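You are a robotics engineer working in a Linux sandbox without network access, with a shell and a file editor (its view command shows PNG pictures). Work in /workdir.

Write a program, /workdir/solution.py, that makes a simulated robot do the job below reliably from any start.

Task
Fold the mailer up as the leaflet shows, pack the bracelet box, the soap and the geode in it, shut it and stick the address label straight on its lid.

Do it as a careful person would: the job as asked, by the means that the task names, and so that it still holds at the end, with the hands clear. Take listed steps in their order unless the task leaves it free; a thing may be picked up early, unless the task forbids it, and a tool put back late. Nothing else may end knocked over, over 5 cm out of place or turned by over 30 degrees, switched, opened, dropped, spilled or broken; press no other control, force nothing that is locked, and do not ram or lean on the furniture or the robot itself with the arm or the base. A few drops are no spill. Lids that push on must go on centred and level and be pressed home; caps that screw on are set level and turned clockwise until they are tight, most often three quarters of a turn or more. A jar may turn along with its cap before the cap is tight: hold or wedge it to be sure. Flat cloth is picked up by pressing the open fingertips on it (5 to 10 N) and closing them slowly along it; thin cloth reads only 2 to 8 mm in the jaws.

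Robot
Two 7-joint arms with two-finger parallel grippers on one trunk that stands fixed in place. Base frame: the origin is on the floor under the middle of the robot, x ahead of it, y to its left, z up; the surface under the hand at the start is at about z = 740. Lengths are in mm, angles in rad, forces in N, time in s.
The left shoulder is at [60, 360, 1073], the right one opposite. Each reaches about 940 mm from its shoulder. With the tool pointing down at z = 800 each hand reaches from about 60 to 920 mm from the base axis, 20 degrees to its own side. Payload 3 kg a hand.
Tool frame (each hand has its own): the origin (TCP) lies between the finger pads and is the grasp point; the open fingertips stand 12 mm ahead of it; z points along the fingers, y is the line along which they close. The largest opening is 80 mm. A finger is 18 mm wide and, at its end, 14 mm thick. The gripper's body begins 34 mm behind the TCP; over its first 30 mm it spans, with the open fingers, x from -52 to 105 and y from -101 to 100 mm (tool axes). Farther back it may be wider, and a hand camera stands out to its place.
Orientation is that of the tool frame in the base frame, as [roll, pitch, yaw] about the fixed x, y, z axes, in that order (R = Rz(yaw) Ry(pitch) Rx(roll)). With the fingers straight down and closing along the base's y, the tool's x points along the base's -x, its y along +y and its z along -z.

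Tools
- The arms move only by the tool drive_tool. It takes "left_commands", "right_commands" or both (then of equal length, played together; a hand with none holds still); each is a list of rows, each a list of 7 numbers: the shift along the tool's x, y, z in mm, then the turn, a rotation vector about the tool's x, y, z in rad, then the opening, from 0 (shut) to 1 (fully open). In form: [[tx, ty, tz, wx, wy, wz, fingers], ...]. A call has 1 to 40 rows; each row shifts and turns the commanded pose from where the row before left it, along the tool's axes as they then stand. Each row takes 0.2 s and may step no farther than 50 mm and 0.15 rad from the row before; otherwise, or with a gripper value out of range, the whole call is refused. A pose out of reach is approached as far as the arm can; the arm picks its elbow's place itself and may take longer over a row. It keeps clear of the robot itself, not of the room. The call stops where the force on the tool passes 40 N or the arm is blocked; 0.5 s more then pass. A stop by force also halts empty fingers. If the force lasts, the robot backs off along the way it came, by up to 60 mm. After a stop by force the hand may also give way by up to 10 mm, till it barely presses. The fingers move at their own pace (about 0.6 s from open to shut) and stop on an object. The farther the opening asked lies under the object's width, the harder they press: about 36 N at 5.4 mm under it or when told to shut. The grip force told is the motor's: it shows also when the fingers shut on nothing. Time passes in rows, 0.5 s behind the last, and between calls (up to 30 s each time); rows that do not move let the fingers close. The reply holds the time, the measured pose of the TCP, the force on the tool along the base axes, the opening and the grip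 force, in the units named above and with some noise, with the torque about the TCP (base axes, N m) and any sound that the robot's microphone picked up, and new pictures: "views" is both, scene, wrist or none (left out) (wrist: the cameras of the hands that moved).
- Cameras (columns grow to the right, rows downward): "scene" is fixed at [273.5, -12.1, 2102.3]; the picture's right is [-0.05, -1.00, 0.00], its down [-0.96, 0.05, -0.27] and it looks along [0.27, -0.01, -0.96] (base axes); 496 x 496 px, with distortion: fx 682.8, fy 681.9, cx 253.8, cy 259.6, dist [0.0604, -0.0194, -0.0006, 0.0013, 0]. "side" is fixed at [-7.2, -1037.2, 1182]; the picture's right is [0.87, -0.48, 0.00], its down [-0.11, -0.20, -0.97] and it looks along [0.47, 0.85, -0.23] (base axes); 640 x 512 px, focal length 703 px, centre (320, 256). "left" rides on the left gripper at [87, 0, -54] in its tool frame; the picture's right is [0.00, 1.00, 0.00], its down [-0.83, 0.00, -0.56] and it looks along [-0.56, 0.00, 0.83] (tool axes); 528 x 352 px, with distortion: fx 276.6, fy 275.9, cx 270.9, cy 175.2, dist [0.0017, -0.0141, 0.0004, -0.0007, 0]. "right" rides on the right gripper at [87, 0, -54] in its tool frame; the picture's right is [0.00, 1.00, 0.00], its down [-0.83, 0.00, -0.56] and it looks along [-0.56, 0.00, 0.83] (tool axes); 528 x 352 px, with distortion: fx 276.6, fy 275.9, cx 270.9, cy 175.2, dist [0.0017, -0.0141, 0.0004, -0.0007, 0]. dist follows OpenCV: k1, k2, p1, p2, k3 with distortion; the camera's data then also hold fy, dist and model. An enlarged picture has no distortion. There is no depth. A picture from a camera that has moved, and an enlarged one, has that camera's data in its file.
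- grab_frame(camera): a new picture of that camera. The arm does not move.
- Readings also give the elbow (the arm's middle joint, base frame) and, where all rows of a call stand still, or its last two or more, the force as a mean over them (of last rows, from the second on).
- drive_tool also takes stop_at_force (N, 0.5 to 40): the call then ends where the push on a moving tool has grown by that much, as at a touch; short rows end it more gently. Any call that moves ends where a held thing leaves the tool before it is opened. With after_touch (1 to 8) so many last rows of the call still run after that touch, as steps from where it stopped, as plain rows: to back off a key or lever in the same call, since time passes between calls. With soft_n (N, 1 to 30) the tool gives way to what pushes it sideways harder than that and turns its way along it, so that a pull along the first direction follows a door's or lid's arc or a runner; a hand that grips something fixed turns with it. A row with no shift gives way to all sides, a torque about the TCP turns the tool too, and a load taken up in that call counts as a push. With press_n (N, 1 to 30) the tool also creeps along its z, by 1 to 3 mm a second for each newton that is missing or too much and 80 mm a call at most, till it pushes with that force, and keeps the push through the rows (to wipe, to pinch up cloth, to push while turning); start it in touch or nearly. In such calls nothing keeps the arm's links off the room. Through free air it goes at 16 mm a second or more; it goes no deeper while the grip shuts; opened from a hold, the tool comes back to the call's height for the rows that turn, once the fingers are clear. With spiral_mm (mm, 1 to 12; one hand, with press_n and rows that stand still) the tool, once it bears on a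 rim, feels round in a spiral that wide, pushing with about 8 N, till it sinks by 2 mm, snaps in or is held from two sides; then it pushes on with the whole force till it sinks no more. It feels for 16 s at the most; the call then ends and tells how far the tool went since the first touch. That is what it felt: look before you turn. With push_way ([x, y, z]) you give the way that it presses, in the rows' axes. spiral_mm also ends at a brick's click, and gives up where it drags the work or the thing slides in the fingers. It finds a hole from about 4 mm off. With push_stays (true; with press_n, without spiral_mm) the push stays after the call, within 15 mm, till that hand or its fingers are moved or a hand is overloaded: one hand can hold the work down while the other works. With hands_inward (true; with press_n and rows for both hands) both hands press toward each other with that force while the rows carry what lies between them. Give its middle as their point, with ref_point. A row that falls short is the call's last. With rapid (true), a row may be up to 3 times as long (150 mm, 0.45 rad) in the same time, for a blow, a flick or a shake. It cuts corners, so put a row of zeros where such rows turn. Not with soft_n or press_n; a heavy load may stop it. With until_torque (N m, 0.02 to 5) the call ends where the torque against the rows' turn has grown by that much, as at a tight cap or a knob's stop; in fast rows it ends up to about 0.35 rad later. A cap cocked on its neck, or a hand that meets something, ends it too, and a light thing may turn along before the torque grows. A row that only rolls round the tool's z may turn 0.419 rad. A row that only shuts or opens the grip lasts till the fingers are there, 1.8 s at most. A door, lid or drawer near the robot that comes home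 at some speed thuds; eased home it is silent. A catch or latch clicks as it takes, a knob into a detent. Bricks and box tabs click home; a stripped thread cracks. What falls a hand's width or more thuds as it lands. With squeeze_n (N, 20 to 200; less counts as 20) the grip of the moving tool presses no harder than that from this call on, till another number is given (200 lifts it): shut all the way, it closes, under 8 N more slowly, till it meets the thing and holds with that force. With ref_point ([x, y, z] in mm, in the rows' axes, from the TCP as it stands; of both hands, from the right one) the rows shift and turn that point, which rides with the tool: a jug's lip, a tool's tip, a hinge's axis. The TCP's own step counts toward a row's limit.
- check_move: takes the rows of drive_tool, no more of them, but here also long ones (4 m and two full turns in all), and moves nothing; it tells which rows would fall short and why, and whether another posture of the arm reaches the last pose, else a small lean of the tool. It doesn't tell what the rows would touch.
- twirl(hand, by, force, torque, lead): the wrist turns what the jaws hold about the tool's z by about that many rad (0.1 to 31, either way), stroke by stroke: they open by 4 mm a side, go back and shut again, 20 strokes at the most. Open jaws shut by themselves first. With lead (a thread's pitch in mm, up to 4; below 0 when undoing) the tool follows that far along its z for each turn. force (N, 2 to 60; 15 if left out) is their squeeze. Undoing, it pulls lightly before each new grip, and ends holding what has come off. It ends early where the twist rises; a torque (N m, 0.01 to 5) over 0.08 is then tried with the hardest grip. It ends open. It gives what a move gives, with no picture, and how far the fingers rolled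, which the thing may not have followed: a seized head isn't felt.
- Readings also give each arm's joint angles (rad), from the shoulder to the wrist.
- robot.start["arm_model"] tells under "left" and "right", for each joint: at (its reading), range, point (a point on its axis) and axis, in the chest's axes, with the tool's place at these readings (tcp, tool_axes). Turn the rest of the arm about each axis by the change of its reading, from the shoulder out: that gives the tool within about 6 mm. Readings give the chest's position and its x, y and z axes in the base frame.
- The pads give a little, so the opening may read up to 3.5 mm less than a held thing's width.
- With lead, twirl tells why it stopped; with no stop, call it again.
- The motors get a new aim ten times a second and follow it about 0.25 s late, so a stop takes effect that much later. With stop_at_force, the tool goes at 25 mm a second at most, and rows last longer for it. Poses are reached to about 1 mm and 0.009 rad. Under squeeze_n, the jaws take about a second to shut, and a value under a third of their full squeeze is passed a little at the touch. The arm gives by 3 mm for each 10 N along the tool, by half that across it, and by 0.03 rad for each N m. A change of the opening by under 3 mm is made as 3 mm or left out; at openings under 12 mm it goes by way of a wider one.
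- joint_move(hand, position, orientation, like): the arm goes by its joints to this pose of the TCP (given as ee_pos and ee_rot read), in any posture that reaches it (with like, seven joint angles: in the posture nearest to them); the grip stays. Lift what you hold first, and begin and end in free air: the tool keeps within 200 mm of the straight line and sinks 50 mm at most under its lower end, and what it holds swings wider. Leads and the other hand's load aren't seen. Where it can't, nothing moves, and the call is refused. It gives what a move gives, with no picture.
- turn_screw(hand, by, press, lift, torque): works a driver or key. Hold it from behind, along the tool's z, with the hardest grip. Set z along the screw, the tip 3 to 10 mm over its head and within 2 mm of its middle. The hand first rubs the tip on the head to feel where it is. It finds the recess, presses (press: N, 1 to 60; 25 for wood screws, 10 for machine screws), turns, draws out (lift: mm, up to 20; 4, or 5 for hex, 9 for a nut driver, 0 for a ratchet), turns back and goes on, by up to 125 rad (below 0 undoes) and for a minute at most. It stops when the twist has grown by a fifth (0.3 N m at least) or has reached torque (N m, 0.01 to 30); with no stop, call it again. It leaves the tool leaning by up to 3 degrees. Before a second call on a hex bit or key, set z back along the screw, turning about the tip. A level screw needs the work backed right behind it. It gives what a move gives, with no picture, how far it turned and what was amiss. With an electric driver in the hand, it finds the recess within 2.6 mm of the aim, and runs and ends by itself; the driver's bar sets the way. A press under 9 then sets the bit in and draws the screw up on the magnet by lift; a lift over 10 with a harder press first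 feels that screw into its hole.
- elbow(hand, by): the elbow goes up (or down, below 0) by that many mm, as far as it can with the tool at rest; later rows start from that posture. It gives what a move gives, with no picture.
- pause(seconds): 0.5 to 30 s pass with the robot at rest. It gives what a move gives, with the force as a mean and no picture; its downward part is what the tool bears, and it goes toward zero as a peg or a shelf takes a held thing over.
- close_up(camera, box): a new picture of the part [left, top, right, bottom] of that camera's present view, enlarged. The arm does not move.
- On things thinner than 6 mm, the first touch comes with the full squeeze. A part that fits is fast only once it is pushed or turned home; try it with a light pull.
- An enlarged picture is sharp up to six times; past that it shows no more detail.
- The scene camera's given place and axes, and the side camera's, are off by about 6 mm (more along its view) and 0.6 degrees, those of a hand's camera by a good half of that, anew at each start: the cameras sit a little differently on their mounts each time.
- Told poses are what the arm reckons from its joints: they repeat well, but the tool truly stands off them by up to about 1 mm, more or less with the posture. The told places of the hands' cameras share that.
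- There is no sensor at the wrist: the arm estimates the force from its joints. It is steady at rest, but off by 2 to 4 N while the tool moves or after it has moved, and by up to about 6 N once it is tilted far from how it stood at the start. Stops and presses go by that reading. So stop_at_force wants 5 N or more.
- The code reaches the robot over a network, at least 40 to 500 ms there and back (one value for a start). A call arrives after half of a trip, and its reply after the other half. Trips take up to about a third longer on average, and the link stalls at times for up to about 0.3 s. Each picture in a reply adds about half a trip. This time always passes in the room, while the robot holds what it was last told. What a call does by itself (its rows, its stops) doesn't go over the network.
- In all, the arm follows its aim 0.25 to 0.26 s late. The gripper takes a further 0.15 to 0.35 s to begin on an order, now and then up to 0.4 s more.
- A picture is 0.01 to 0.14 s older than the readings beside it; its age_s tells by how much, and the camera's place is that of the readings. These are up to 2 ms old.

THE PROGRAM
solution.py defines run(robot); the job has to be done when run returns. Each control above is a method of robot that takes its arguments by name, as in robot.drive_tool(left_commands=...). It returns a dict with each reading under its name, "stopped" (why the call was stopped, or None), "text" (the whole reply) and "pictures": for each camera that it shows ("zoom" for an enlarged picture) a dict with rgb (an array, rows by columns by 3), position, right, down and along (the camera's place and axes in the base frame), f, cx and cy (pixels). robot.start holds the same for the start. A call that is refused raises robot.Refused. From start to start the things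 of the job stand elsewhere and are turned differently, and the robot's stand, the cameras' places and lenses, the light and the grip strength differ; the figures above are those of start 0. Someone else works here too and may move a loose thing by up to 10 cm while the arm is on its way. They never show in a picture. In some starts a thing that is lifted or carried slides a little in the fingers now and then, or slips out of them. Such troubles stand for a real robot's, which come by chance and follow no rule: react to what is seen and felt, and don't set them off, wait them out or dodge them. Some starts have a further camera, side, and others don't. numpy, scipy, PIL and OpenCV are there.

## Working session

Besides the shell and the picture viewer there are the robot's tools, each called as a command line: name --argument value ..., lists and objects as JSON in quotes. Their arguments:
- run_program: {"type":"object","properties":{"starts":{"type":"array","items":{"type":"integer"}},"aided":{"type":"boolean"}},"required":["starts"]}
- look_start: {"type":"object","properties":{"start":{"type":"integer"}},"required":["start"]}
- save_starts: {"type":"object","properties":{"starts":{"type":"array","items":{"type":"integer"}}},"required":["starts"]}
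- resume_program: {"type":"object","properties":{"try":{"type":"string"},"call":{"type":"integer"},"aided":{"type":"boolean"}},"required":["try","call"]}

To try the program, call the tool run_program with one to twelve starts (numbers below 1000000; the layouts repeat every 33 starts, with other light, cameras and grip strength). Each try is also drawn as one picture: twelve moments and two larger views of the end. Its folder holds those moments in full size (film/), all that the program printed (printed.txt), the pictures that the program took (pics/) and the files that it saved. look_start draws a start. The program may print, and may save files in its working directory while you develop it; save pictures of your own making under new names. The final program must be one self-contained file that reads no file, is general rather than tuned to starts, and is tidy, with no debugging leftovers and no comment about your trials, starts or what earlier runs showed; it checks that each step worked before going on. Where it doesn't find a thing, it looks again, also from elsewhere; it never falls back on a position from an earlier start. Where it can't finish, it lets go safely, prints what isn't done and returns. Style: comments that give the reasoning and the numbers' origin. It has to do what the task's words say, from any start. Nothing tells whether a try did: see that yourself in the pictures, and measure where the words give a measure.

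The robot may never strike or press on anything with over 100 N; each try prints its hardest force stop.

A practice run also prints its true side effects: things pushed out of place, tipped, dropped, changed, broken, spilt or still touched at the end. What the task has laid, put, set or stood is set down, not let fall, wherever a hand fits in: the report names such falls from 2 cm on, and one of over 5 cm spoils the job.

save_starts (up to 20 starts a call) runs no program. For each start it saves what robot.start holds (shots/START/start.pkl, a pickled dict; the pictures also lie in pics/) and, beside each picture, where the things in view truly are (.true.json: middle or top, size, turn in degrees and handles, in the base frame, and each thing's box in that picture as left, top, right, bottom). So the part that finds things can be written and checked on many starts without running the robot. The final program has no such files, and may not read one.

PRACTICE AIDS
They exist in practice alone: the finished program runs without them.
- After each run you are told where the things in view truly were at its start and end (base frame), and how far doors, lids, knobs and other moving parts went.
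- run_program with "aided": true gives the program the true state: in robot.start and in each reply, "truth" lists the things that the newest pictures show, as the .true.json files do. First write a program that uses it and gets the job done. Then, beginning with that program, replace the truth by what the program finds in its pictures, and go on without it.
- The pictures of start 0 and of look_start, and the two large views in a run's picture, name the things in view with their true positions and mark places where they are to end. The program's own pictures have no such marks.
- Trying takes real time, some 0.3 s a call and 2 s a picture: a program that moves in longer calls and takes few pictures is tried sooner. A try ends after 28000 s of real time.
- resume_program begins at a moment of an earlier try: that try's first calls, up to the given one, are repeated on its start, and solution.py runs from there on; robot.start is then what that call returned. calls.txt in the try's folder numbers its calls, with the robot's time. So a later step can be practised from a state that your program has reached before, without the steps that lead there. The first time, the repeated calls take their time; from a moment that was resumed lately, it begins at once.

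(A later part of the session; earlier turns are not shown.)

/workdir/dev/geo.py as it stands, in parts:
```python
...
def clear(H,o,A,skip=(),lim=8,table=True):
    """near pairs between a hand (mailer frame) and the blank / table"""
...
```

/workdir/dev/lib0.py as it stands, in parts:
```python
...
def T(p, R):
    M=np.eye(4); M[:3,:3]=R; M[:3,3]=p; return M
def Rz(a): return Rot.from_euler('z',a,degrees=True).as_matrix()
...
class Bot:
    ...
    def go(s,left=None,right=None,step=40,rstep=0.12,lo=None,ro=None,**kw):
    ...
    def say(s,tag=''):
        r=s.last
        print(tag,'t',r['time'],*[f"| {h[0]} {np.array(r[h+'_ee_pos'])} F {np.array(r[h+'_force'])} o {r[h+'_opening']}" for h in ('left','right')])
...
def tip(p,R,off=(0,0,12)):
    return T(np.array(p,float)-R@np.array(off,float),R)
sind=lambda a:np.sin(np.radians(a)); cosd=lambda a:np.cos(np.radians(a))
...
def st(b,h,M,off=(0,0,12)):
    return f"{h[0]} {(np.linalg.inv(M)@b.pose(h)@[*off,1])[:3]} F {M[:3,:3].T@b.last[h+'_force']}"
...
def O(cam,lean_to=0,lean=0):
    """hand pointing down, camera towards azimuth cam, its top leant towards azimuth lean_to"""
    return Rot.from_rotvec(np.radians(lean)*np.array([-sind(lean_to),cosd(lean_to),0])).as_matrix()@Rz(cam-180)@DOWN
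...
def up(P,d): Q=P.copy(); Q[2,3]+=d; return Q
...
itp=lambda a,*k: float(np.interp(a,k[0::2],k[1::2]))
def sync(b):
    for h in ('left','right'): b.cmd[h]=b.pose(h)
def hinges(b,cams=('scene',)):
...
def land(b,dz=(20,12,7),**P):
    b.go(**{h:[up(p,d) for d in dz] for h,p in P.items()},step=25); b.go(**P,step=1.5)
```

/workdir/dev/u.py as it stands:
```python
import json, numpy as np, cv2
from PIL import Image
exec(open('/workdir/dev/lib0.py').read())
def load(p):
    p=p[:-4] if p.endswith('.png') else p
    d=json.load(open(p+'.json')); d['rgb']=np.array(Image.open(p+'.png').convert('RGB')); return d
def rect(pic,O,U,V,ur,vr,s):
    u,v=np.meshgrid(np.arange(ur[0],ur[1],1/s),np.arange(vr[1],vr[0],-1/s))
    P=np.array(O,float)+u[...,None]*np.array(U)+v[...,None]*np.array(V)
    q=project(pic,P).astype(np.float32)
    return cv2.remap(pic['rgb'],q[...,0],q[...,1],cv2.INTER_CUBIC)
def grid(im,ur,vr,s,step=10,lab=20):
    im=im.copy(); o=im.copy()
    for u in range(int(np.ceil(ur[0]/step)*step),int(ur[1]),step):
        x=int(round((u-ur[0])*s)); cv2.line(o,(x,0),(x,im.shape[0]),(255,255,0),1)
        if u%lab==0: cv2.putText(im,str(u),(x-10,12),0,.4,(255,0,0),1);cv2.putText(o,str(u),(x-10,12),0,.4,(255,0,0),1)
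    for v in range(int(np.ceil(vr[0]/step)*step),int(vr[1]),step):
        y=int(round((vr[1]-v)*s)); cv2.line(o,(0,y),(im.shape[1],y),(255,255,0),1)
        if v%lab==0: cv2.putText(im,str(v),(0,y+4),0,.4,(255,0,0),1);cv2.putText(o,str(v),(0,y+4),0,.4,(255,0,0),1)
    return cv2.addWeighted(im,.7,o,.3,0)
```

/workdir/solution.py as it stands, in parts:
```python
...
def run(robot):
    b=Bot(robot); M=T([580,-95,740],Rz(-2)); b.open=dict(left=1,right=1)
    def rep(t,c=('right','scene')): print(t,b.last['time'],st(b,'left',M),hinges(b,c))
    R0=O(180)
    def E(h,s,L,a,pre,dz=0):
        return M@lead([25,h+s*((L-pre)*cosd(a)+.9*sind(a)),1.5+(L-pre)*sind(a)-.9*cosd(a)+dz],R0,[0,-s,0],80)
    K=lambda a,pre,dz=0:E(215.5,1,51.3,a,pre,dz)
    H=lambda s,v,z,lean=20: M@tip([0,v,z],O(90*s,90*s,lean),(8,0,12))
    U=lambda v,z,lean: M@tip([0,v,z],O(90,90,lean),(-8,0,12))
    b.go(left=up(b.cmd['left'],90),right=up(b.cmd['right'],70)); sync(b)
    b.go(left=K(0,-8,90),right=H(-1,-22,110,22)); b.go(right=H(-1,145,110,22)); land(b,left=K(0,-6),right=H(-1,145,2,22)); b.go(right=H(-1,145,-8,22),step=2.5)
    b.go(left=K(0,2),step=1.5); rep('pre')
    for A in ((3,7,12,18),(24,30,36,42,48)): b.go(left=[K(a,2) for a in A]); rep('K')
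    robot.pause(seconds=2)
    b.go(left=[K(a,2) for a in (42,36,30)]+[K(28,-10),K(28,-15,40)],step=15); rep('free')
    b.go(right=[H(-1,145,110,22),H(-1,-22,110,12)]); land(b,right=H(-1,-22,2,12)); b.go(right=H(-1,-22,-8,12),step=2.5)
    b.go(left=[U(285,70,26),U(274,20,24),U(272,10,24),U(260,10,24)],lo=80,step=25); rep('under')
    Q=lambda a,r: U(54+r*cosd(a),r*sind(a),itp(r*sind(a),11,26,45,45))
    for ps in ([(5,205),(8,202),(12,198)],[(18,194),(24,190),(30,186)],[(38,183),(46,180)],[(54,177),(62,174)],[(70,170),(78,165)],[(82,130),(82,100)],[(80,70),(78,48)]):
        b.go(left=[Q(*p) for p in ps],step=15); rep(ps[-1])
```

resume_program --try "024_start17" --call 51 --aided true

```text
start 17: the program ran to its end; ended at 141 s after 47 calls; force stops 0; side effects: mailer is still touched; mailer lid is still touched; mailer flap is still touched; picture: runs/029_start17/film.png
truly, at the start (base frame, mm): mailer middle [602.0, 39.0, 741.0], turned -107.0 degrees; bracelet box middle [584.0, 470.0, 749.0], turned 92.0 degrees; mailer inside top [606.0, 38.0, 743.0], turned -107.0 degrees; soap middle [590.0, 311.0, 749.0], turned 177.0 degrees; geode middle [851.0, 270.0, 749.0], turned -89.0 degrees; address label middle [752.0, -299.0, 815.0], turned -84.0 degrees; mailer right front ear middle [490.0, -45.0, 741.0], turned to -0.0 degrees (shut 90.0, open 0.0); mailer right wall top middle [556.0, -109.0, 741.0], turned to 0.0 degrees (shut 90.0, open 0.0); mailer right outer wall middle [565.0, -78.0, 741.0], turned to -0.0 degrees (shut 90.0, open 0.0); mailer right inner wall middle [546.0, -139.0, 741.0], turned to 0.0 degrees (shut 90.0, open 0.0); mailer front wall middle [523.0, 64.0, 741.0], turned to 0.0 degrees (shut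 90.0, open 0.0); mailer right back ear middle [646.0, -94.0, 741.0], turned to 0.0 degrees (shut 90.0, open 0.0); mailer left front ear middle [558.0, 172.0, 741.0], turned to -0.0 degrees (shut 90.0, open 0.0); mailer left inner wall middle [658.0, 217.0, 741.0], turned to 0.0 degrees (shut 90.0, open 0.0); candle cup middle [572.0, 656.0, 754.0], turned 90.0 degrees; mailer left wall top middle [648.0, 187.0, 741.0], turned to 0.0 degrees (shut 90.0, open 0.0)
truly, at the end (base frame, mm): mailer middle [582.0, -99.0, 741.0], turned -2.0 degrees; bracelet box middle [584.0, 470.0, 749.0], turned 92.0 degrees; mailer inside top [582.0, -95.0, 743.0], turned -2.0 degrees; soap middle [602.0, 270.0, 762.0], turned -85.0 degrees; geode middle [851.0, 270.0, 749.0], turned -89.0 degrees; address label middle [752.0, -299.0, 815.0], turned -84.0 degrees; mailer front wall middle [579.0, -158.0, 770.0], turned to 81.6 degrees (shut 90.0, open 0.0); mailer back wall middle [585.0, -16.0, 741.0], turned to -0.0 degrees (shut 90.0, open 0.0); mailer lid middle [588.0, 56.0, 770.0], turned to 33.6 degrees (shut 90.0, open 0.0); mailer tuck flap middle [589.0, 87.0, 822.0], turned to 86.0 degrees (shut 90.0, open 0.0); mailer right lid wing middle [691.0, 53.0, 771.0], turned to 0.1 degrees (shut 90.0, open 0.0); mailer right front ear middle [693.0, -162.0, 769.0], turned to -0.8 degrees (shut 90.0, open 0.0); mailer left front ear middle [466.0, -153.0, 769.0], turned to -0.8 degrees (shut 90.0, open 0.0); mailer right outer wall middle [704.0, -104.0, 742.0], turned to 0.0 degrees (shut 90.0, open 0.0); mailer right back ear middle [698.0, -22.0, 742.0], turned to 0.3 degrees (shut 90.0, open 0.0); mailer left outer wall middle [459.0, -95.0, 742.0], turned to 0.0 degrees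 (shut 90.0, open 0.0)
truly, parts that move: mailer right front ear turns from 90 (shut) to 0 (open) degrees: -0 at the start, -0.8 to -0 on the way, -0.8 at the end; mailer right wall top turns from 90 (shut) to 0 (open) degrees: 0 at the start, 0 to 0 on the way, -0 at the end; mailer right outer wall turns from 90 (shut) to 0 (open) degrees: -0 at the start, -0 to -0 on the way, 0 at the end; mailer right inner wall turns from 90 (shut) to 0 (open) degrees: 0 at the start, 0 to 0 on the way, 0 at the end; mailer front wall turns from 90 (shut) to 0 (open) degrees: 0 at the start, 0 to 81.8 on the way, 81.6 at the end; mailer right back ear turns from 90 (shut) to 0 (open) degrees: 0 at the start, 0 to 0.3 on the way, 0.3 at the end; mailer left front ear turns from 90 (shut) to 0 (open) degrees: -0 at the start, -0.8 to -0 on the way, -0.8 at the end; mailer left inner wall turns from 90 (shut) to 0 (open) degrees: 0 at the start, 0 to 0 on the way, 0 at the end
pre 98.6 l [ 24.5 322.9   1.3] F [ 0.7  9.5 -1.9] B=-0 F=82 L=0 [580,-94,742 y-2 t0]
K 101.0 l [ 24.8 321.1  15.1] F [-2.4  9.4 -4.4] B=-0 F=82 L=0 tuck=15 [580,-94,742 y-2 t0]
K 103.5 l [ 24.8 306.7  39.3] F [-0.7  8.3 -1.5] B=-0 F=82 L=0 tuck=47 [580,-94,742 y-2 t0]
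free 110.0 l [ 24.1 329.4  71.4] F [-0.9  0.1 -1.2] B=-0 F=82 L=0 tuck=24 [580,-94,742 y-2 t0]
under 122.9 l [  4.1 273.3  18.6] F [-3.4  9.9 22.7] B=0 F=82 L=0 tuck=24 [580,-95,741 y-2 t0]
(12, 198) 125.2 l [  5.5 262.4  50.8] F [-3.3  8.3 35.7] B=5 F=82 L=4 tuck=32 [580,-95,741 y-2 t0]
(30, 186) 128.0 l [  0.3 222.5  87.5] F [3.1 5.1 0.2] B=7 F=82 L=11 tuck=68 [580,-95,741 y-2 t0]
(46, 180) 130.4 l [ -0.2 187.1 123.7] F [ 1.6  2.6 -0.3] B=14 F=82 L=22 tuck=70 [580,-95,741 y-1 t0]
(62, 174) 132.7 l [ -0.3 142.8 148. ] F [1.2 4.5 1.1] B=14 F=82 L=46 tuck=60 [580,-95,741 y-1 t0]
(78, 165) 135.2 l [ -0.2  95.1 156.2] F [ 1.7  2.3 -0.6] B=13 F=82 L=68 tuck=51 [580,-95,741 y-2 t0]
(82, 100) 137.9 l [ 0.1 74.3 93.6] F [3.  0.8 1.4] B=-0 F=82 L=48 tuck=54 [580,-95,741 y-2 t0]
(78, 48) 140.4 l [ 5.7 83.3 48.2] F [-0.9 23.6 16. ] B=-0 F=82 L=34 tuck=86 [582,-99,741 y-2 t0]
```

```bash
cd /workdir
cat >> dev/lib0.py <<'EOF'
def shift_good(b,c,az,to,h='left'):
    P=tip([c[0],c[1],744],O(az)); Q=tip([to[0],to[1],744.5],O(az))
    b.go(**{h:up(P,100)},lo=80); land(b,**{h:P}); b.go(**{h:P},lo=0,squeeze_n=20); print('grip',b.last[h+'_opening'],b.last[h+'_grip_force'])
    b.go(**{h:[up(P,60),up(Q,60)]}); land(b,**{h:Q}); b.go(**{h:Q},lo=80); b.go(**{h:up(Q,100)})
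EOF
python3 - <<'EOF'
s=open('dev/e7.py').read()
s=s.replace("sync(b)\n","sync(b)\n    shift_good(b,(590,311),87,(700,430))\n",1)
open('dev/e7.py','w').write(s)
EOF
cat dev/lib0.py dev/e7.py > solution.py
```

```text
(no output)
```

resume_program --try "024_start17" --call 51 --aided true

```text
start 17: the program ran to its end; ended at 158 s after 56 calls; force stops 1, the hardest at 40 N; side effects: mailer is still touched; mailer lid is still touched; mailer flap is still touched; picture: runs/030_start17/film.png
truly, at the start (base frame, mm): mailer middle [602.0, 39.0, 741.0], turned -107.0 degrees; bracelet box middle [584.0, 470.0, 749.0], turned 92.0 degrees; mailer inside top [606.0, 38.0, 743.0], turned -107.0 degrees; soap middle [590.0, 311.0, 749.0], turned 177.0 degrees; geode middle [851.0, 270.0, 749.0], turned -89.0 degrees; address label middle [752.0, -299.0, 815.0], turned -84.0 degrees; mailer right front ear middle [490.0, -45.0, 741.0], turned to -0.0 degrees (shut 90.0, open 0.0); mailer right wall top middle [556.0, -109.0, 741.0], turned to 0.0 degrees (shut 90.0, open 0.0); mailer right outer wall middle [565.0, -78.0, 741.0], turned to -0.0 degrees (shut 90.0, open 0.0); mailer right inner wall middle [546.0, -139.0, 741.0], turned to 0.0 degrees (shut 90.0, open 0.0); mailer front wall middle [523.0, 64.0, 741.0], turned to 0.0 degrees (shut 90.0, open 0.0); mailer right back ear middle [646.0, -94.0, 741.0], turned to 0.0 degrees (shut 90.0, open 0.0); mailer left front ear middle [558.0, 172.0, 741.0], turned to -0.0 degrees (shut 90.0, open 0.0); mailer left inner wall middle [658.0, 217.0, 741.0], turned to 0.0 degrees (shut 90.0, open 0.0); candle cup middle [572.0, 656.0, 754.0], turned 90.0 degrees; mailer left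 wall top middle [648.0, 187.0, 741.0], turned to 0.0 degrees (shut 90.0, open 0.0)
truly, at the end (base frame, mm): mailer middle [581.0, -97.0, 741.0], turned -2.0 degrees; bracelet box middle [584.0, 470.0, 749.0], turned 92.0 degrees; mailer inside top [581.0, -93.0, 743.0], turned -2.0 degrees; soap middle [699.0, 430.0, 749.0], turned 177.0 degrees; geode middle [851.0, 270.0, 749.0], turned -89.0 degrees; address label middle [752.0, -299.0, 815.0], turned -84.0 degrees; mailer lid middle [583.0, -22.0, 798.0], turned to 114.3 degrees (shut 90.0, open 0.0); mailer front wall middle [579.0, -155.0, 770.0], turned to 81.6 degrees (shut 90.0, open 0.0); mailer back wall middle [583.0, -15.0, 750.0], turned to 17.5 degrees (shut 90.0, open 0.0); mailer tuck flap middle [582.0, -74.0, 856.0], turned to 0.7 degrees (shut 90.0, open 0.0); mailer right lid wing middle [686.0, -26.0, 798.0], turned to 0.1 degrees (shut 90.0, open 0.0); mailer left lid wing middle [480.0, -20.0, 798.0], turned to 0.2 degrees (shut 90.0, open 0.0); mailer left front ear middle [466.0, -152.0, 769.0], turned to -0.8 degrees (shut 90.0, open 0.0); mailer right front ear middle [693.0, -158.0, 769.0], turned to -0.8 degrees (shut 90.0, open 0.0); mailer left outer wall middle [458.0, -93.0, 741.0], turned to -0.0 degrees (shut 90.0, open 0.0); mailer right outer wall middle [703.0, -100.0, 742.0], turned to 0.0 degrees (shut 90.0, open 0.0)
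truly, parts that move: mailer right front ear turns from 90 (shut) to 0 (open) degrees: -0 at the start, -0.8 to -0 on the way, -0.8 at the end; mailer right wall top turns from 90 (shut) to 0 (open) degrees: 0 at the start, 0 to 0 on the way, 0 at the end; mailer right outer wall turns from 90 (shut) to 0 (open) degrees: -0 at the start, -0 to -0 on the way, 0 at the end; mailer right inner wall turns from 90 (shut) to 0 (open) degrees: 0 at the start, 0 to 0 on the way, 0 at the end; mailer front wall turns from 90 (shut) to 0 (open) degrees: 0 at the start, 0 to 81.8 on the way, 81.6 at the end; mailer right back ear turns from 90 (shut) to 0 (open) degrees: 0 at the start, 0 to 0.1 on the way, 0.1 at the end; mailer left front ear turns from 90 (shut) to 0 (open) degrees: -0 at the start, -0.8 to -0 on the way, -0.8 at the end; mailer left inner wall turns from 90 (shut) to 0 (open) degrees: 0 at the start, 0 to 0 on the way, 0 at the end
grip 43.8 20.0
pre 115.4 l [ 24.3 322.8   1.3] F [0.2 7.6 1.5] B=-0 F=82 L=0 [580,-94,742 y-2 t0]
K 117.7 l [ 24.2 320.7  14.9] F [-1.6  7.5 -3.7] B=-0 F=82 L=0 tuck=15 [580,-94,742 y-2 t0]
K 120.3 l [ 24.8 306.5  39.2] F [ 0.6  7.3 -0.7] B=-0 F=82 L=0 tuck=47 [580,-94,742 y-2 t0]
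free 126.1 l [ 24.7 329.1  72.6] F [-0.9 -0.5 -2.6] B=-0 F=82 L=0 tuck=24 [580,-94,742 y-2 t0]
under 139.2 l [ -0.5 268.4   7.8] F [-0.3  2.9 -0.6] B=-0 F=82 L=0 tuck=25 [580,-94,741 y-2 t0]
(12, 198) 141.7 l [ -0.7 254.4  36.2] F [ 1.3  0.2 -1.5] B=5 F=82 L=4 tuck=28 [580,-94,741 y-2 t0]
(30, 186) 144.4 l [ -0.3 221.6  88.2] F [ 1.   3.1 -1.2] B=18 F=82 L=12 tuck=29 [580,-94,741 y-2 t0]
(46, 180) 146.7 l [ -0.4 186.  125.2] F [ 0.2  1.9 -2.3] B=35 F=82 L=12 tuck=29 [580,-94,741 y-2 t0]
(62, 174) 149.1 l [ -0.4 142.4 149.3] F [ 2.2  3.5 -1.6] B=53 F=82 L=12 tuck=28 [580,-94,741 y-2 t0]
(78, 165) 151.6 l [ -0.9  95.2 156.3] F [ 2.4 -0.2  2. ] B=71 F=82 L=11 tuck=25 [580,-94,741 y-2 t0]
(82, 100) 154.1 l [-0.2 74.8 94.6] F [-0.3  2.5  2.3] B=53 F=82 L=61 tuck=24 [580,-94,741 y-2 t0]
STOP stopped in row 5 (right hand): the force on the tool passed its limit 
(78, 48) 156.7 l [ 0.3 76.  57.4] F [1.7 0.4 2.8] B=18 F=82 L=114 [581,-97,741 y-2 t0]
```

```bash
cd /workdir
awk '$2>138 && $2<141' runs/030_start17/calls.txt
cat > dev/e8.py <<'EOF'
def run(robot):
    b=Bot(robot); M=T([580,-95,740],Rz(-2)); b.open=dict(left=1,right=1)
    def rep(t,c=('right','scene')): print(t,b.last['time'],st(b,'left',M),hinges(b,c))
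    U=lambda v,z,lean: M@tip([0,v,z],O(90,90,lean),(-8,0,12))
    Q=lambda a,r,top=50: U(54+r*cosd(a),r*sind(a),min(top,itp(r*sind(a),11,24,45,43,58,50)))
    for ps in ([(5,205),(8,202),(12,198),(18,195),(24,192),(30,189),(38,186),(46,184),(54,183),(62,182),(70,182),(78,182),(86,182),(94,182)],
               [(a,182) for a in (80,65,50,38,30)],[(28,125)],[(a,125) for a in (36,44,52,60,68,76,82)],[(84,100,45),(84,72,45)],[(a,70,45) for a in (92,100,108)],[(116,68,45),(124,65,45)],[(131,62,42),(137,60,40),(141,58,38)]):
        b.go(left=[Q(*p) for p in ps],step=15); rep(ps[-1])
    robot.pause(seconds=5); b.say()
    b.go(left=[Q(a,64,42) for a in (130,115,100,85,70)]+[Q(55,80,42)],step=15); rep('back')
EOF
cat dev/lib0.py dev/e8.py > solution.py
```

```text
84 139.2 s drive_tool
85 139.4 s grab_frame
86 139.8 s grab_frame
```

resume_program --try "030_start17" --call 84 --aided true

```text
start 17: the program ran to its end; ended at 176 s after 28 calls; force stops 1, the hardest at 40 N; side effects: mailer is still touched; mailer flap is still touched; picture: runs/031_start17/film.png
truly, at the start (base frame, mm): mailer middle [602.0, 39.0, 741.0], turned -107.0 degrees; bracelet box middle [584.0, 470.0, 749.0], turned 92.0 degrees; mailer inside top [606.0, 38.0, 743.0], turned -107.0 degrees; soap middle [590.0, 311.0, 749.0], turned 177.0 degrees; geode middle [851.0, 270.0, 749.0], turned -89.0 degrees; address label middle [752.0, -299.0, 815.0], turned -84.0 degrees; mailer right front ear middle [490.0, -45.0, 741.0], turned to -0.0 degrees (shut 90.0, open 0.0); mailer right wall top middle [556.0, -109.0, 741.0], turned to 0.0 degrees (shut 90.0, open 0.0); mailer right outer wall middle [565.0, -78.0, 741.0], turned to -0.0 degrees (shut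 90.0, open 0.0); mailer right inner wall middle [546.0, -139.0, 741.0], turned to 0.0 degrees (shut 90.0, open 0.0); mailer front wall middle [523.0, 64.0, 741.0], turned to 0.0 degrees (shut 90.0, open 0.0); mailer right back ear middle [646.0, -94.0, 741.0], turned to 0.0 degrees (shut 90.0, open 0.0); mailer left front ear middle [558.0, 172.0, 741.0], turned to -0.0 degrees (shut 90.0, open 0.0); mailer left inner wall middle [658.0, 217.0, 741.0], turned to 0.0 degrees (shut 90.0, open 0.0); candle cup middle [572.0, 656.0, 754.0], turned 90.0 degrees; mailer left wall top middle [648.0, 187.0, 741.0], turned to 0.0 degrees (shut 90.0, open 0.0)
truly, at the end (base frame, mm): mailer middle [581.0, -139.0, 741.0], turned -2.0 degrees; bracelet box middle [584.0, 470.0, 749.0], turned 92.0 degrees; mailer inside top [581.0, -135.0, 743.0], turned -2.0 degrees; soap middle [699.0, 430.0, 749.0], turned 177.0 degrees; geode middle [851.0, 270.0, 749.0], turned -89.0 degrees; address label middle [752.0, -299.0, 815.0], turned -84.0 degrees; mailer back wall middle [583.0, -68.0, 765.0], turned to 54.9 degrees (shut 90.0, open 0.0); mailer lid middle [585.0, -22.0, 833.0], turned to 1.4 degrees (shut 90.0, open 0.0); mailer front wall middle [579.0, -197.0, 770.0], turned to 81.3 degrees (shut 90.0, open 0.0); mailer tuck flap middle [586.0, 13.0, 901.0], turned to 18.8 degrees (shut 90.0, open 0.0); mailer left lid wing middle [482.0, -19.0, 833.0], turned to 0.2 degrees (shut 90.0, open 0.0); mailer right lid wing middle [688.0, -26.0, 833.0], turned to 0.1 degrees (shut 90.0, open 0.0); mailer left back ear middle [470.0, -65.0, 764.0], turned to 0.1 degrees (shut 90.0, open 0.0); mailer right back ear middle [697.0, -73.0, 764.0], turned to 0.1 degrees (shut 90.0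, open 0.0); mailer left outer wall middle [458.0, -135.0, 741.0], turned to -0.1 degrees (shut 90.0, open 0.0); mailer right outer wall middle [703.0, -143.0, 742.0], turned to 0.0 degrees (shut 90.0, open 0.0)
truly, parts that move: mailer right front ear turns from 90 (shut) to 0 (open) degrees: -0 at the start, -0.8 to -0 on the way, -0.8 at the end; mailer right wall top turns from 90 (shut) to 0 (open) degrees: 0 at the start, 0 to 0 on the way, 0 at the end; mailer right outer wall turns from 90 (shut) to 0 (open) degrees: -0 at the start, -0 to -0 on the way, 0 at the end; mailer right inner wall turns from 90 (shut) to 0 (open) degrees: 0 at the start, 0 to 0 on the way, 0 at the end; mailer front wall turns from 90 (shut) to 0 (open) degrees: 0 at the start, 0 to 81.8 on the way, 81.3 at the end; mailer right back ear turns from 90 (shut) to 0 (open) degrees: 0 at the start, 0 to 0.1 on the way, 0.1 at the end; mailer left front ear turns from 90 (shut) to 0 (open) degrees: -0 at the start, -0.8 to -0 on the way, -0.8 at the end; mailer left inner wall turns from 90 (shut) to 0 (open) degrees: 0 at the start, 0 to 0 on the way, 0 at the end
(94, 182) 145.1 l [ -0.8  45.9 175.2] F [3.5 2.3 0.3] B=85 F=82 L=11 tuck=28 [580,-94,741 y-2 t0]
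(30, 182) 149.9 l [ -0.6 216.2  85.1] F [ 1.2 -1.4  1.2] B=38 F=82 L=1 tuck=24 [580,-94,741 y-2 t0]
(28, 125) 152.2 l [ -0.4 169.4  53. ] F [ 1.9 -0.4  1.2] B=43 F=82 L=1 tuck=24 [580,-94,741 y-2 t0]
(82, 125) 156.3 l [ -0.3  77.4 117.5] F [2.  1.8 0. ] B=81 F=82 L=5 tuck=24 [580,-94,741 y-2 t0]
(84, 72, 45) 158.7 l [-1.3 67.4 65.6] F [ 1.3  3.1 -1.2] B=86 F=82 L=3 tuck=24 [580,-94,741 y-2 t0]
(108, 70, 45) 160.8 l [-0.  40.5 62. ] F [3.9 8.2 1.9] B=110 F=82 L=-8 tuck=14 [580,-94,741 y-2 t0]
STOP stopped in row 2 (right hand): the force on the tool passed its limit 
(124, 65, 45) 163.0 l [ 3.1 36.1 51.7] F [-1.1  4.1  5.8] B=77 F=81 L=2 tuck=18 [581,-139,741 y-1 t0]
(141, 58, 38) 165.3 l [ 3.  20.9 32.7] F [ 1.3 16.1  2.9] B=79 F=81 L=12 [581,-144,741 y-2 t0]
 t 165.3 | l [584.  -66.7 782.1] F [ 1.9 16.   2.9] o 79.4 | r [ 581.6 -119.8  756.9] F [ -2.8 -15.3   2.9] o 79.4
back 174.8 l [ -0.5 104.   60.2] F [ 0.7  0.  -1. ] B=55 F=81 L=1 tuck=19 [581,-139,741 y-2 t0]
```

```bash
cd /workdir
python3 - <<'EOF'
s=open('dev/e8.py').read()
s=s.replace("    for ps in","    H=lambda s,v,z,lean=20: M@tip([0,v,z],O(90*s,90*s,lean),(8,0,12))\n    b.cmd['right']=H(-1,-22,-8,12); b.go(right=H(-1,-22,20,12),step=10); land(b,right=H(-1,-28,2,18)); b.go(right=H(-1,-28,-9,18),step=2.5); b.say()\n    for ps in",1)
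s=s.replace("[(a,70,45) for a in (92,100,108)],[(116,68,45),(124,65,45)],[(131,62,42),(137,60,40),(141,58,38)]","[(92,62,45),(100,54,45),(108,52,45)],[(116,51,45),(124,50,45)],[(131,49,42),(137,48,40),(142,47,38)]")
s=s.replace("Q(a,64,42) for a in (130,115,100,85,70)]+[Q(55,80,42)]","Q(a,50,42) for a in (130,115,100,85,70)]+[Q(50,70,42)]")
open('dev/e8.py','w').write(s)
EOF
cat dev/lib0.py dev/e8.py > solution.py
```

```text
(no output)
```

resume_program --try "030_start17" --call 84 --aided true

```text
start 17: the program ran to its end; ended at 181 s after 32 calls; force stops 0; side effects: mailer is still touched; mailer lid is still touched; picture: runs/032_start17/film.png
truly, at the start (base frame, mm): mailer middle [602.0, 39.0, 741.0], turned -107.0 degrees; bracelet box middle [584.0, 470.0, 749.0], turned 92.0 degrees; mailer inside top [606.0, 38.0, 743.0], turned -107.0 degrees; soap middle [590.0, 311.0, 749.0], turned 177.0 degrees; geode middle [851.0, 270.0, 749.0], turned -89.0 degrees; address label middle [752.0, -299.0, 815.0], turned -84.0 degrees; mailer right front ear middle [490.0, -45.0, 741.0], turned to -0.0 degrees (shut 90.0, open 0.0); mailer right wall top middle [556.0, -109.0, 741.0], turned to 0.0 degrees (shut 90.0, open 0.0); mailer right outer wall middle [565.0, -78.0, 741.0], turned to -0.0 degrees (shut 90.0, open 0.0); mailer right inner wall middle [546.0, -139.0, 741.0], turned to 0.0 degrees (shut 90.0, open 0.0); mailer front wall middle [523.0, 64.0, 741.0], turned to 0.0 degrees (shut 90.0, open 0.0); mailer right back ear middle [646.0, -94.0, 741.0], turned to 0.0 degrees (shut 90.0, open 0.0); mailer left front ear middle [558.0, 172.0, 741.0], turned to -0.0 degrees (shut 90.0, open 0.0); mailer left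 inner wall middle [658.0, 217.0, 741.0], turned to 0.0 degrees (shut 90.0, open 0.0); candle cup middle [572.0, 656.0, 754.0], turned 90.0 degrees; mailer left wall top middle [648.0, 187.0, 741.0], turned to 0.0 degrees (shut 90.0, open 0.0)
truly, at the end (base frame, mm): mailer middle [581.0, -96.0, 741.0], turned -2.0 degrees; bracelet box middle [584.0, 470.0, 749.0], turned 92.0 degrees; mailer inside top [581.0, -92.0, 743.0], turned -2.0 degrees; soap middle [699.0, 430.0, 749.0], turned 177.0 degrees; geode middle [851.0, 270.0, 749.0], turned -89.0 degrees; address label middle [752.0, -299.0, 815.0], turned -84.0 degrees; mailer front wall middle [579.0, -154.0, 770.0], turned to 81.7 degrees (shut 90.0, open 0.0); mailer lid middle [583.0, -6.0, 844.0], turned to -22.3 degrees (shut 90.0, open 0.0); mailer back wall middle [583.0, -37.0, 770.0], turned to 81.3 degrees (shut 90.0, open 0.0); mailer left lid wing middle [480.0, -3.0, 844.0], turned to 0.2 degrees (shut 90.0, open 0.0); mailer tuck flap middle [584.0, 26.0, 914.0], turned to 18.6 degrees (shut 90.0, open 0.0); mailer right lid wing middle [687.0, -9.0, 844.0], turned to 0.1 degrees (shut 90.0, open 0.0); mailer left front ear middle [465.0, -150.0, 769.0], turned to -0.8 degrees (shut 90.0, open 0.0); mailer right front ear middle [692.0, -157.0, 769.0], turned to -0.8 degrees (shut 90.0, open 0.0); mailer left outer wall middle [458.0, -92.0, 741.0], turned to -0.0 degrees (shut 90.0, open 0.0); mailer right outer wall middle [703.0, -99.0, 742.0], turned to 0.0 degrees (shut 90.0, open 0.0)
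truly, parts that move: mailer right front ear turns from 90 (shut) to 0 (open) degrees: -0 at the start, -0.8 to -0 on the way, -0.8 at the end; mailer right wall top turns from 90 (shut) to 0 (open) degrees: 0 at the start, 0 to 0 on the way, 0 at the end; mailer right outer wall turns from 90 (shut) to 0 (open) degrees: -0 at the start, -0 to -0 on the way, 0 at the end; mailer right inner wall turns from 90 (shut) to 0 (open) degrees: 0 at the start, 0 to 0 on the way, 0 at the end; mailer front wall turns from 90 (shut) to 0 (open) degrees: 0 at the start, 0 to 81.7 on the way, 81.7 at the end; mailer right back ear turns from 90 (shut) to 0 (open) degrees: 0 at the start, -3.6 to 0.1 on the way, -3.6 at the end; mailer left front ear turns from 90 (shut) to 0 (open) degrees: -0 at the start, -0.8 to -0 on the way, -0.8 at the end; mailer left inner wall turns from 90 (shut) to 0 (open) degrees: 0 at the start, 0 to 0 on the way, 0 at the end
 t 145.4 | l [589.1 178.2 758.7] F [ 1.1  1.4 -2.7] o 79.4 | r [ 579.  -118.5  756.9] F [-7.7 -5.2 28.1] o 79.4
(94, 182) 151.3 l [ -1.   46.8 175.4] F [0.5 0.2 0.2] B=84 F=82 L=10 tuck=28 [580,-96,741 y-2 t0]
(30, 182) 156.1 l [ -0.4 216.5  85.7] F [ 2.6 -1.4  0.4] B=38 F=82 L=1 tuck=24 [580,-96,741 y-2 t0]
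(28, 125) 158.6 l [ -1.3 169.4  52.7] F [ 0.9  1.9 -0.3] B=43 F=82 L=1 tuck=24 [580,-96,741 y-2 t0]
(82, 125) 162.8 l [ -0.4  77.4 117.6] F [ 3.2  2.4 -1.5] B=80 F=82 L=5 tuck=24 [580,-96,741 y-2 t0]
(84, 72, 45) 165.1 l [-0.5 68.1 66. ] F [2.3 3.7 0.5] B=85 F=82 L=3 tuck=24 [581,-96,741 y-2 t0]
(108, 52, 45) 167.2 l [-0.4 45.1 44.9] F [1.6 5.4 2.1] B=109 F=82 L=0 [581,-96,741 y-2 t0]
(124, 50, 45) 169.2 l [ 0.2 34.7 38.5] F [0.2 9.  5.6] B=123 F=82 L=-16 [581,-96,741 y-2 t0]
(142, 47, 38) 171.3 l [ 0.6 26.1 32.5] F [-1.7  8.7 17.3] B=136 F=82 L=-48 lbe=-3 rbe=-3 [581,-96,741 y-2 t0]
 t 171.3 | l [581.7 -62.2 782.4] F [-1.4  8.8 17.3] o 79.4 | r [ 579.9 -118.3  757.1] F [-5.1 -3.9 26.4] o 79.4
back 180.0 l [ -1.1 104.9  49.2] F [ 2.1  0.8 -1.6] B=81 F=82 L=-22 tuck=19 [581,-96,741 y-2 t0]
```

```bash
cd /workdir
tail -1 runs/032_start17/calls.txt
cat > /tmp/a.py <<'EOF'
exec(open('/workdir/dev/geo.py').read())
def ear(su,sv,a,R,r=33,z=33,gap=0):
    e=np.array([su*cosd(a),-sv*sind(a),0]); n=np.array([-su*sind(a),-sv*cosd(a),0])
    p=np.array([su*90,sv*(54+z*.14),z])+r*e-n*(1.5+gap+8*abs(n@R[:,0])+14*abs(n@R[:,1]))
    return tip(p,R)
for cam,to,lean in ((0,0,25),(0,0,35),(0,0,42),(0,-20,35),(-20,-20,35),(-30,-30,30),(-45,-45,30),(-90,-45,30),(-90,-60,35),(-90,-90,30),(180,0,45)):
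    R=O(cam,to,lean); out=[]
    for a,g in ((0,10),(0,0),(30,0),(60,0),(90,0),(120,0),(140,0)):
        A=dict(F=82,B=81,L=-15,tuck=19,rfe=82,rbe=a)
        c=[x for x in clear(ear(1,1,a,R,gap=g),0,A,lim=30) if not (x[1].startswith('tip') and x[2]=='rbe')]
        out.append(c[0] if c else None)
    print(cam,to,lean,min(out),[o[0] for o in out])
EOF
python3 /tmp/a.py
```

```text
116 180.7 s grab_frame
0 0 25 (-21, 'body2', 'rw') [-10, -5, 3, -4, -19, -21, -21]
0 0 35 (-21, 'body2', 'rw') [-10, -4, 12, 6, -10, -17, -21]
0 0 42 (-18, 'body2', 'rw') [-2, -2, 12, 12, -4, -13, -18]
0 -20 35 (-16, 'body', 'rw') [0, 7, 8, 3, -15, -16, -16]
-20 -20 35 (-14, 'body', 'rw') [-9, -3, 8, 12, 8, -7, -14]
-30 -30 30 (-10, 'body', 'rw') [-10, -4, 7, 10, 8, -4, -10]
-45 -45 30 (-9, 'box', 'rw') [-9, -3, 4, 4, 3, 3, 1]
-90 -45 30 (-3, 'body', 'rw') [-3, 3, 6, 8, 12, 16, 13]
-90 -60 35 (0, 'box', 'rw') [0, 6, 5, 5, 10, 9, 7]
-90 -90 30 (-3, 'knuckle+1', 'rw') [-3, 3, 2, 2, 4, 10, 11]
180 0 45 (-16, 'body', 'rw') [2, 8, 12, 14, -2, -10, -16]
```

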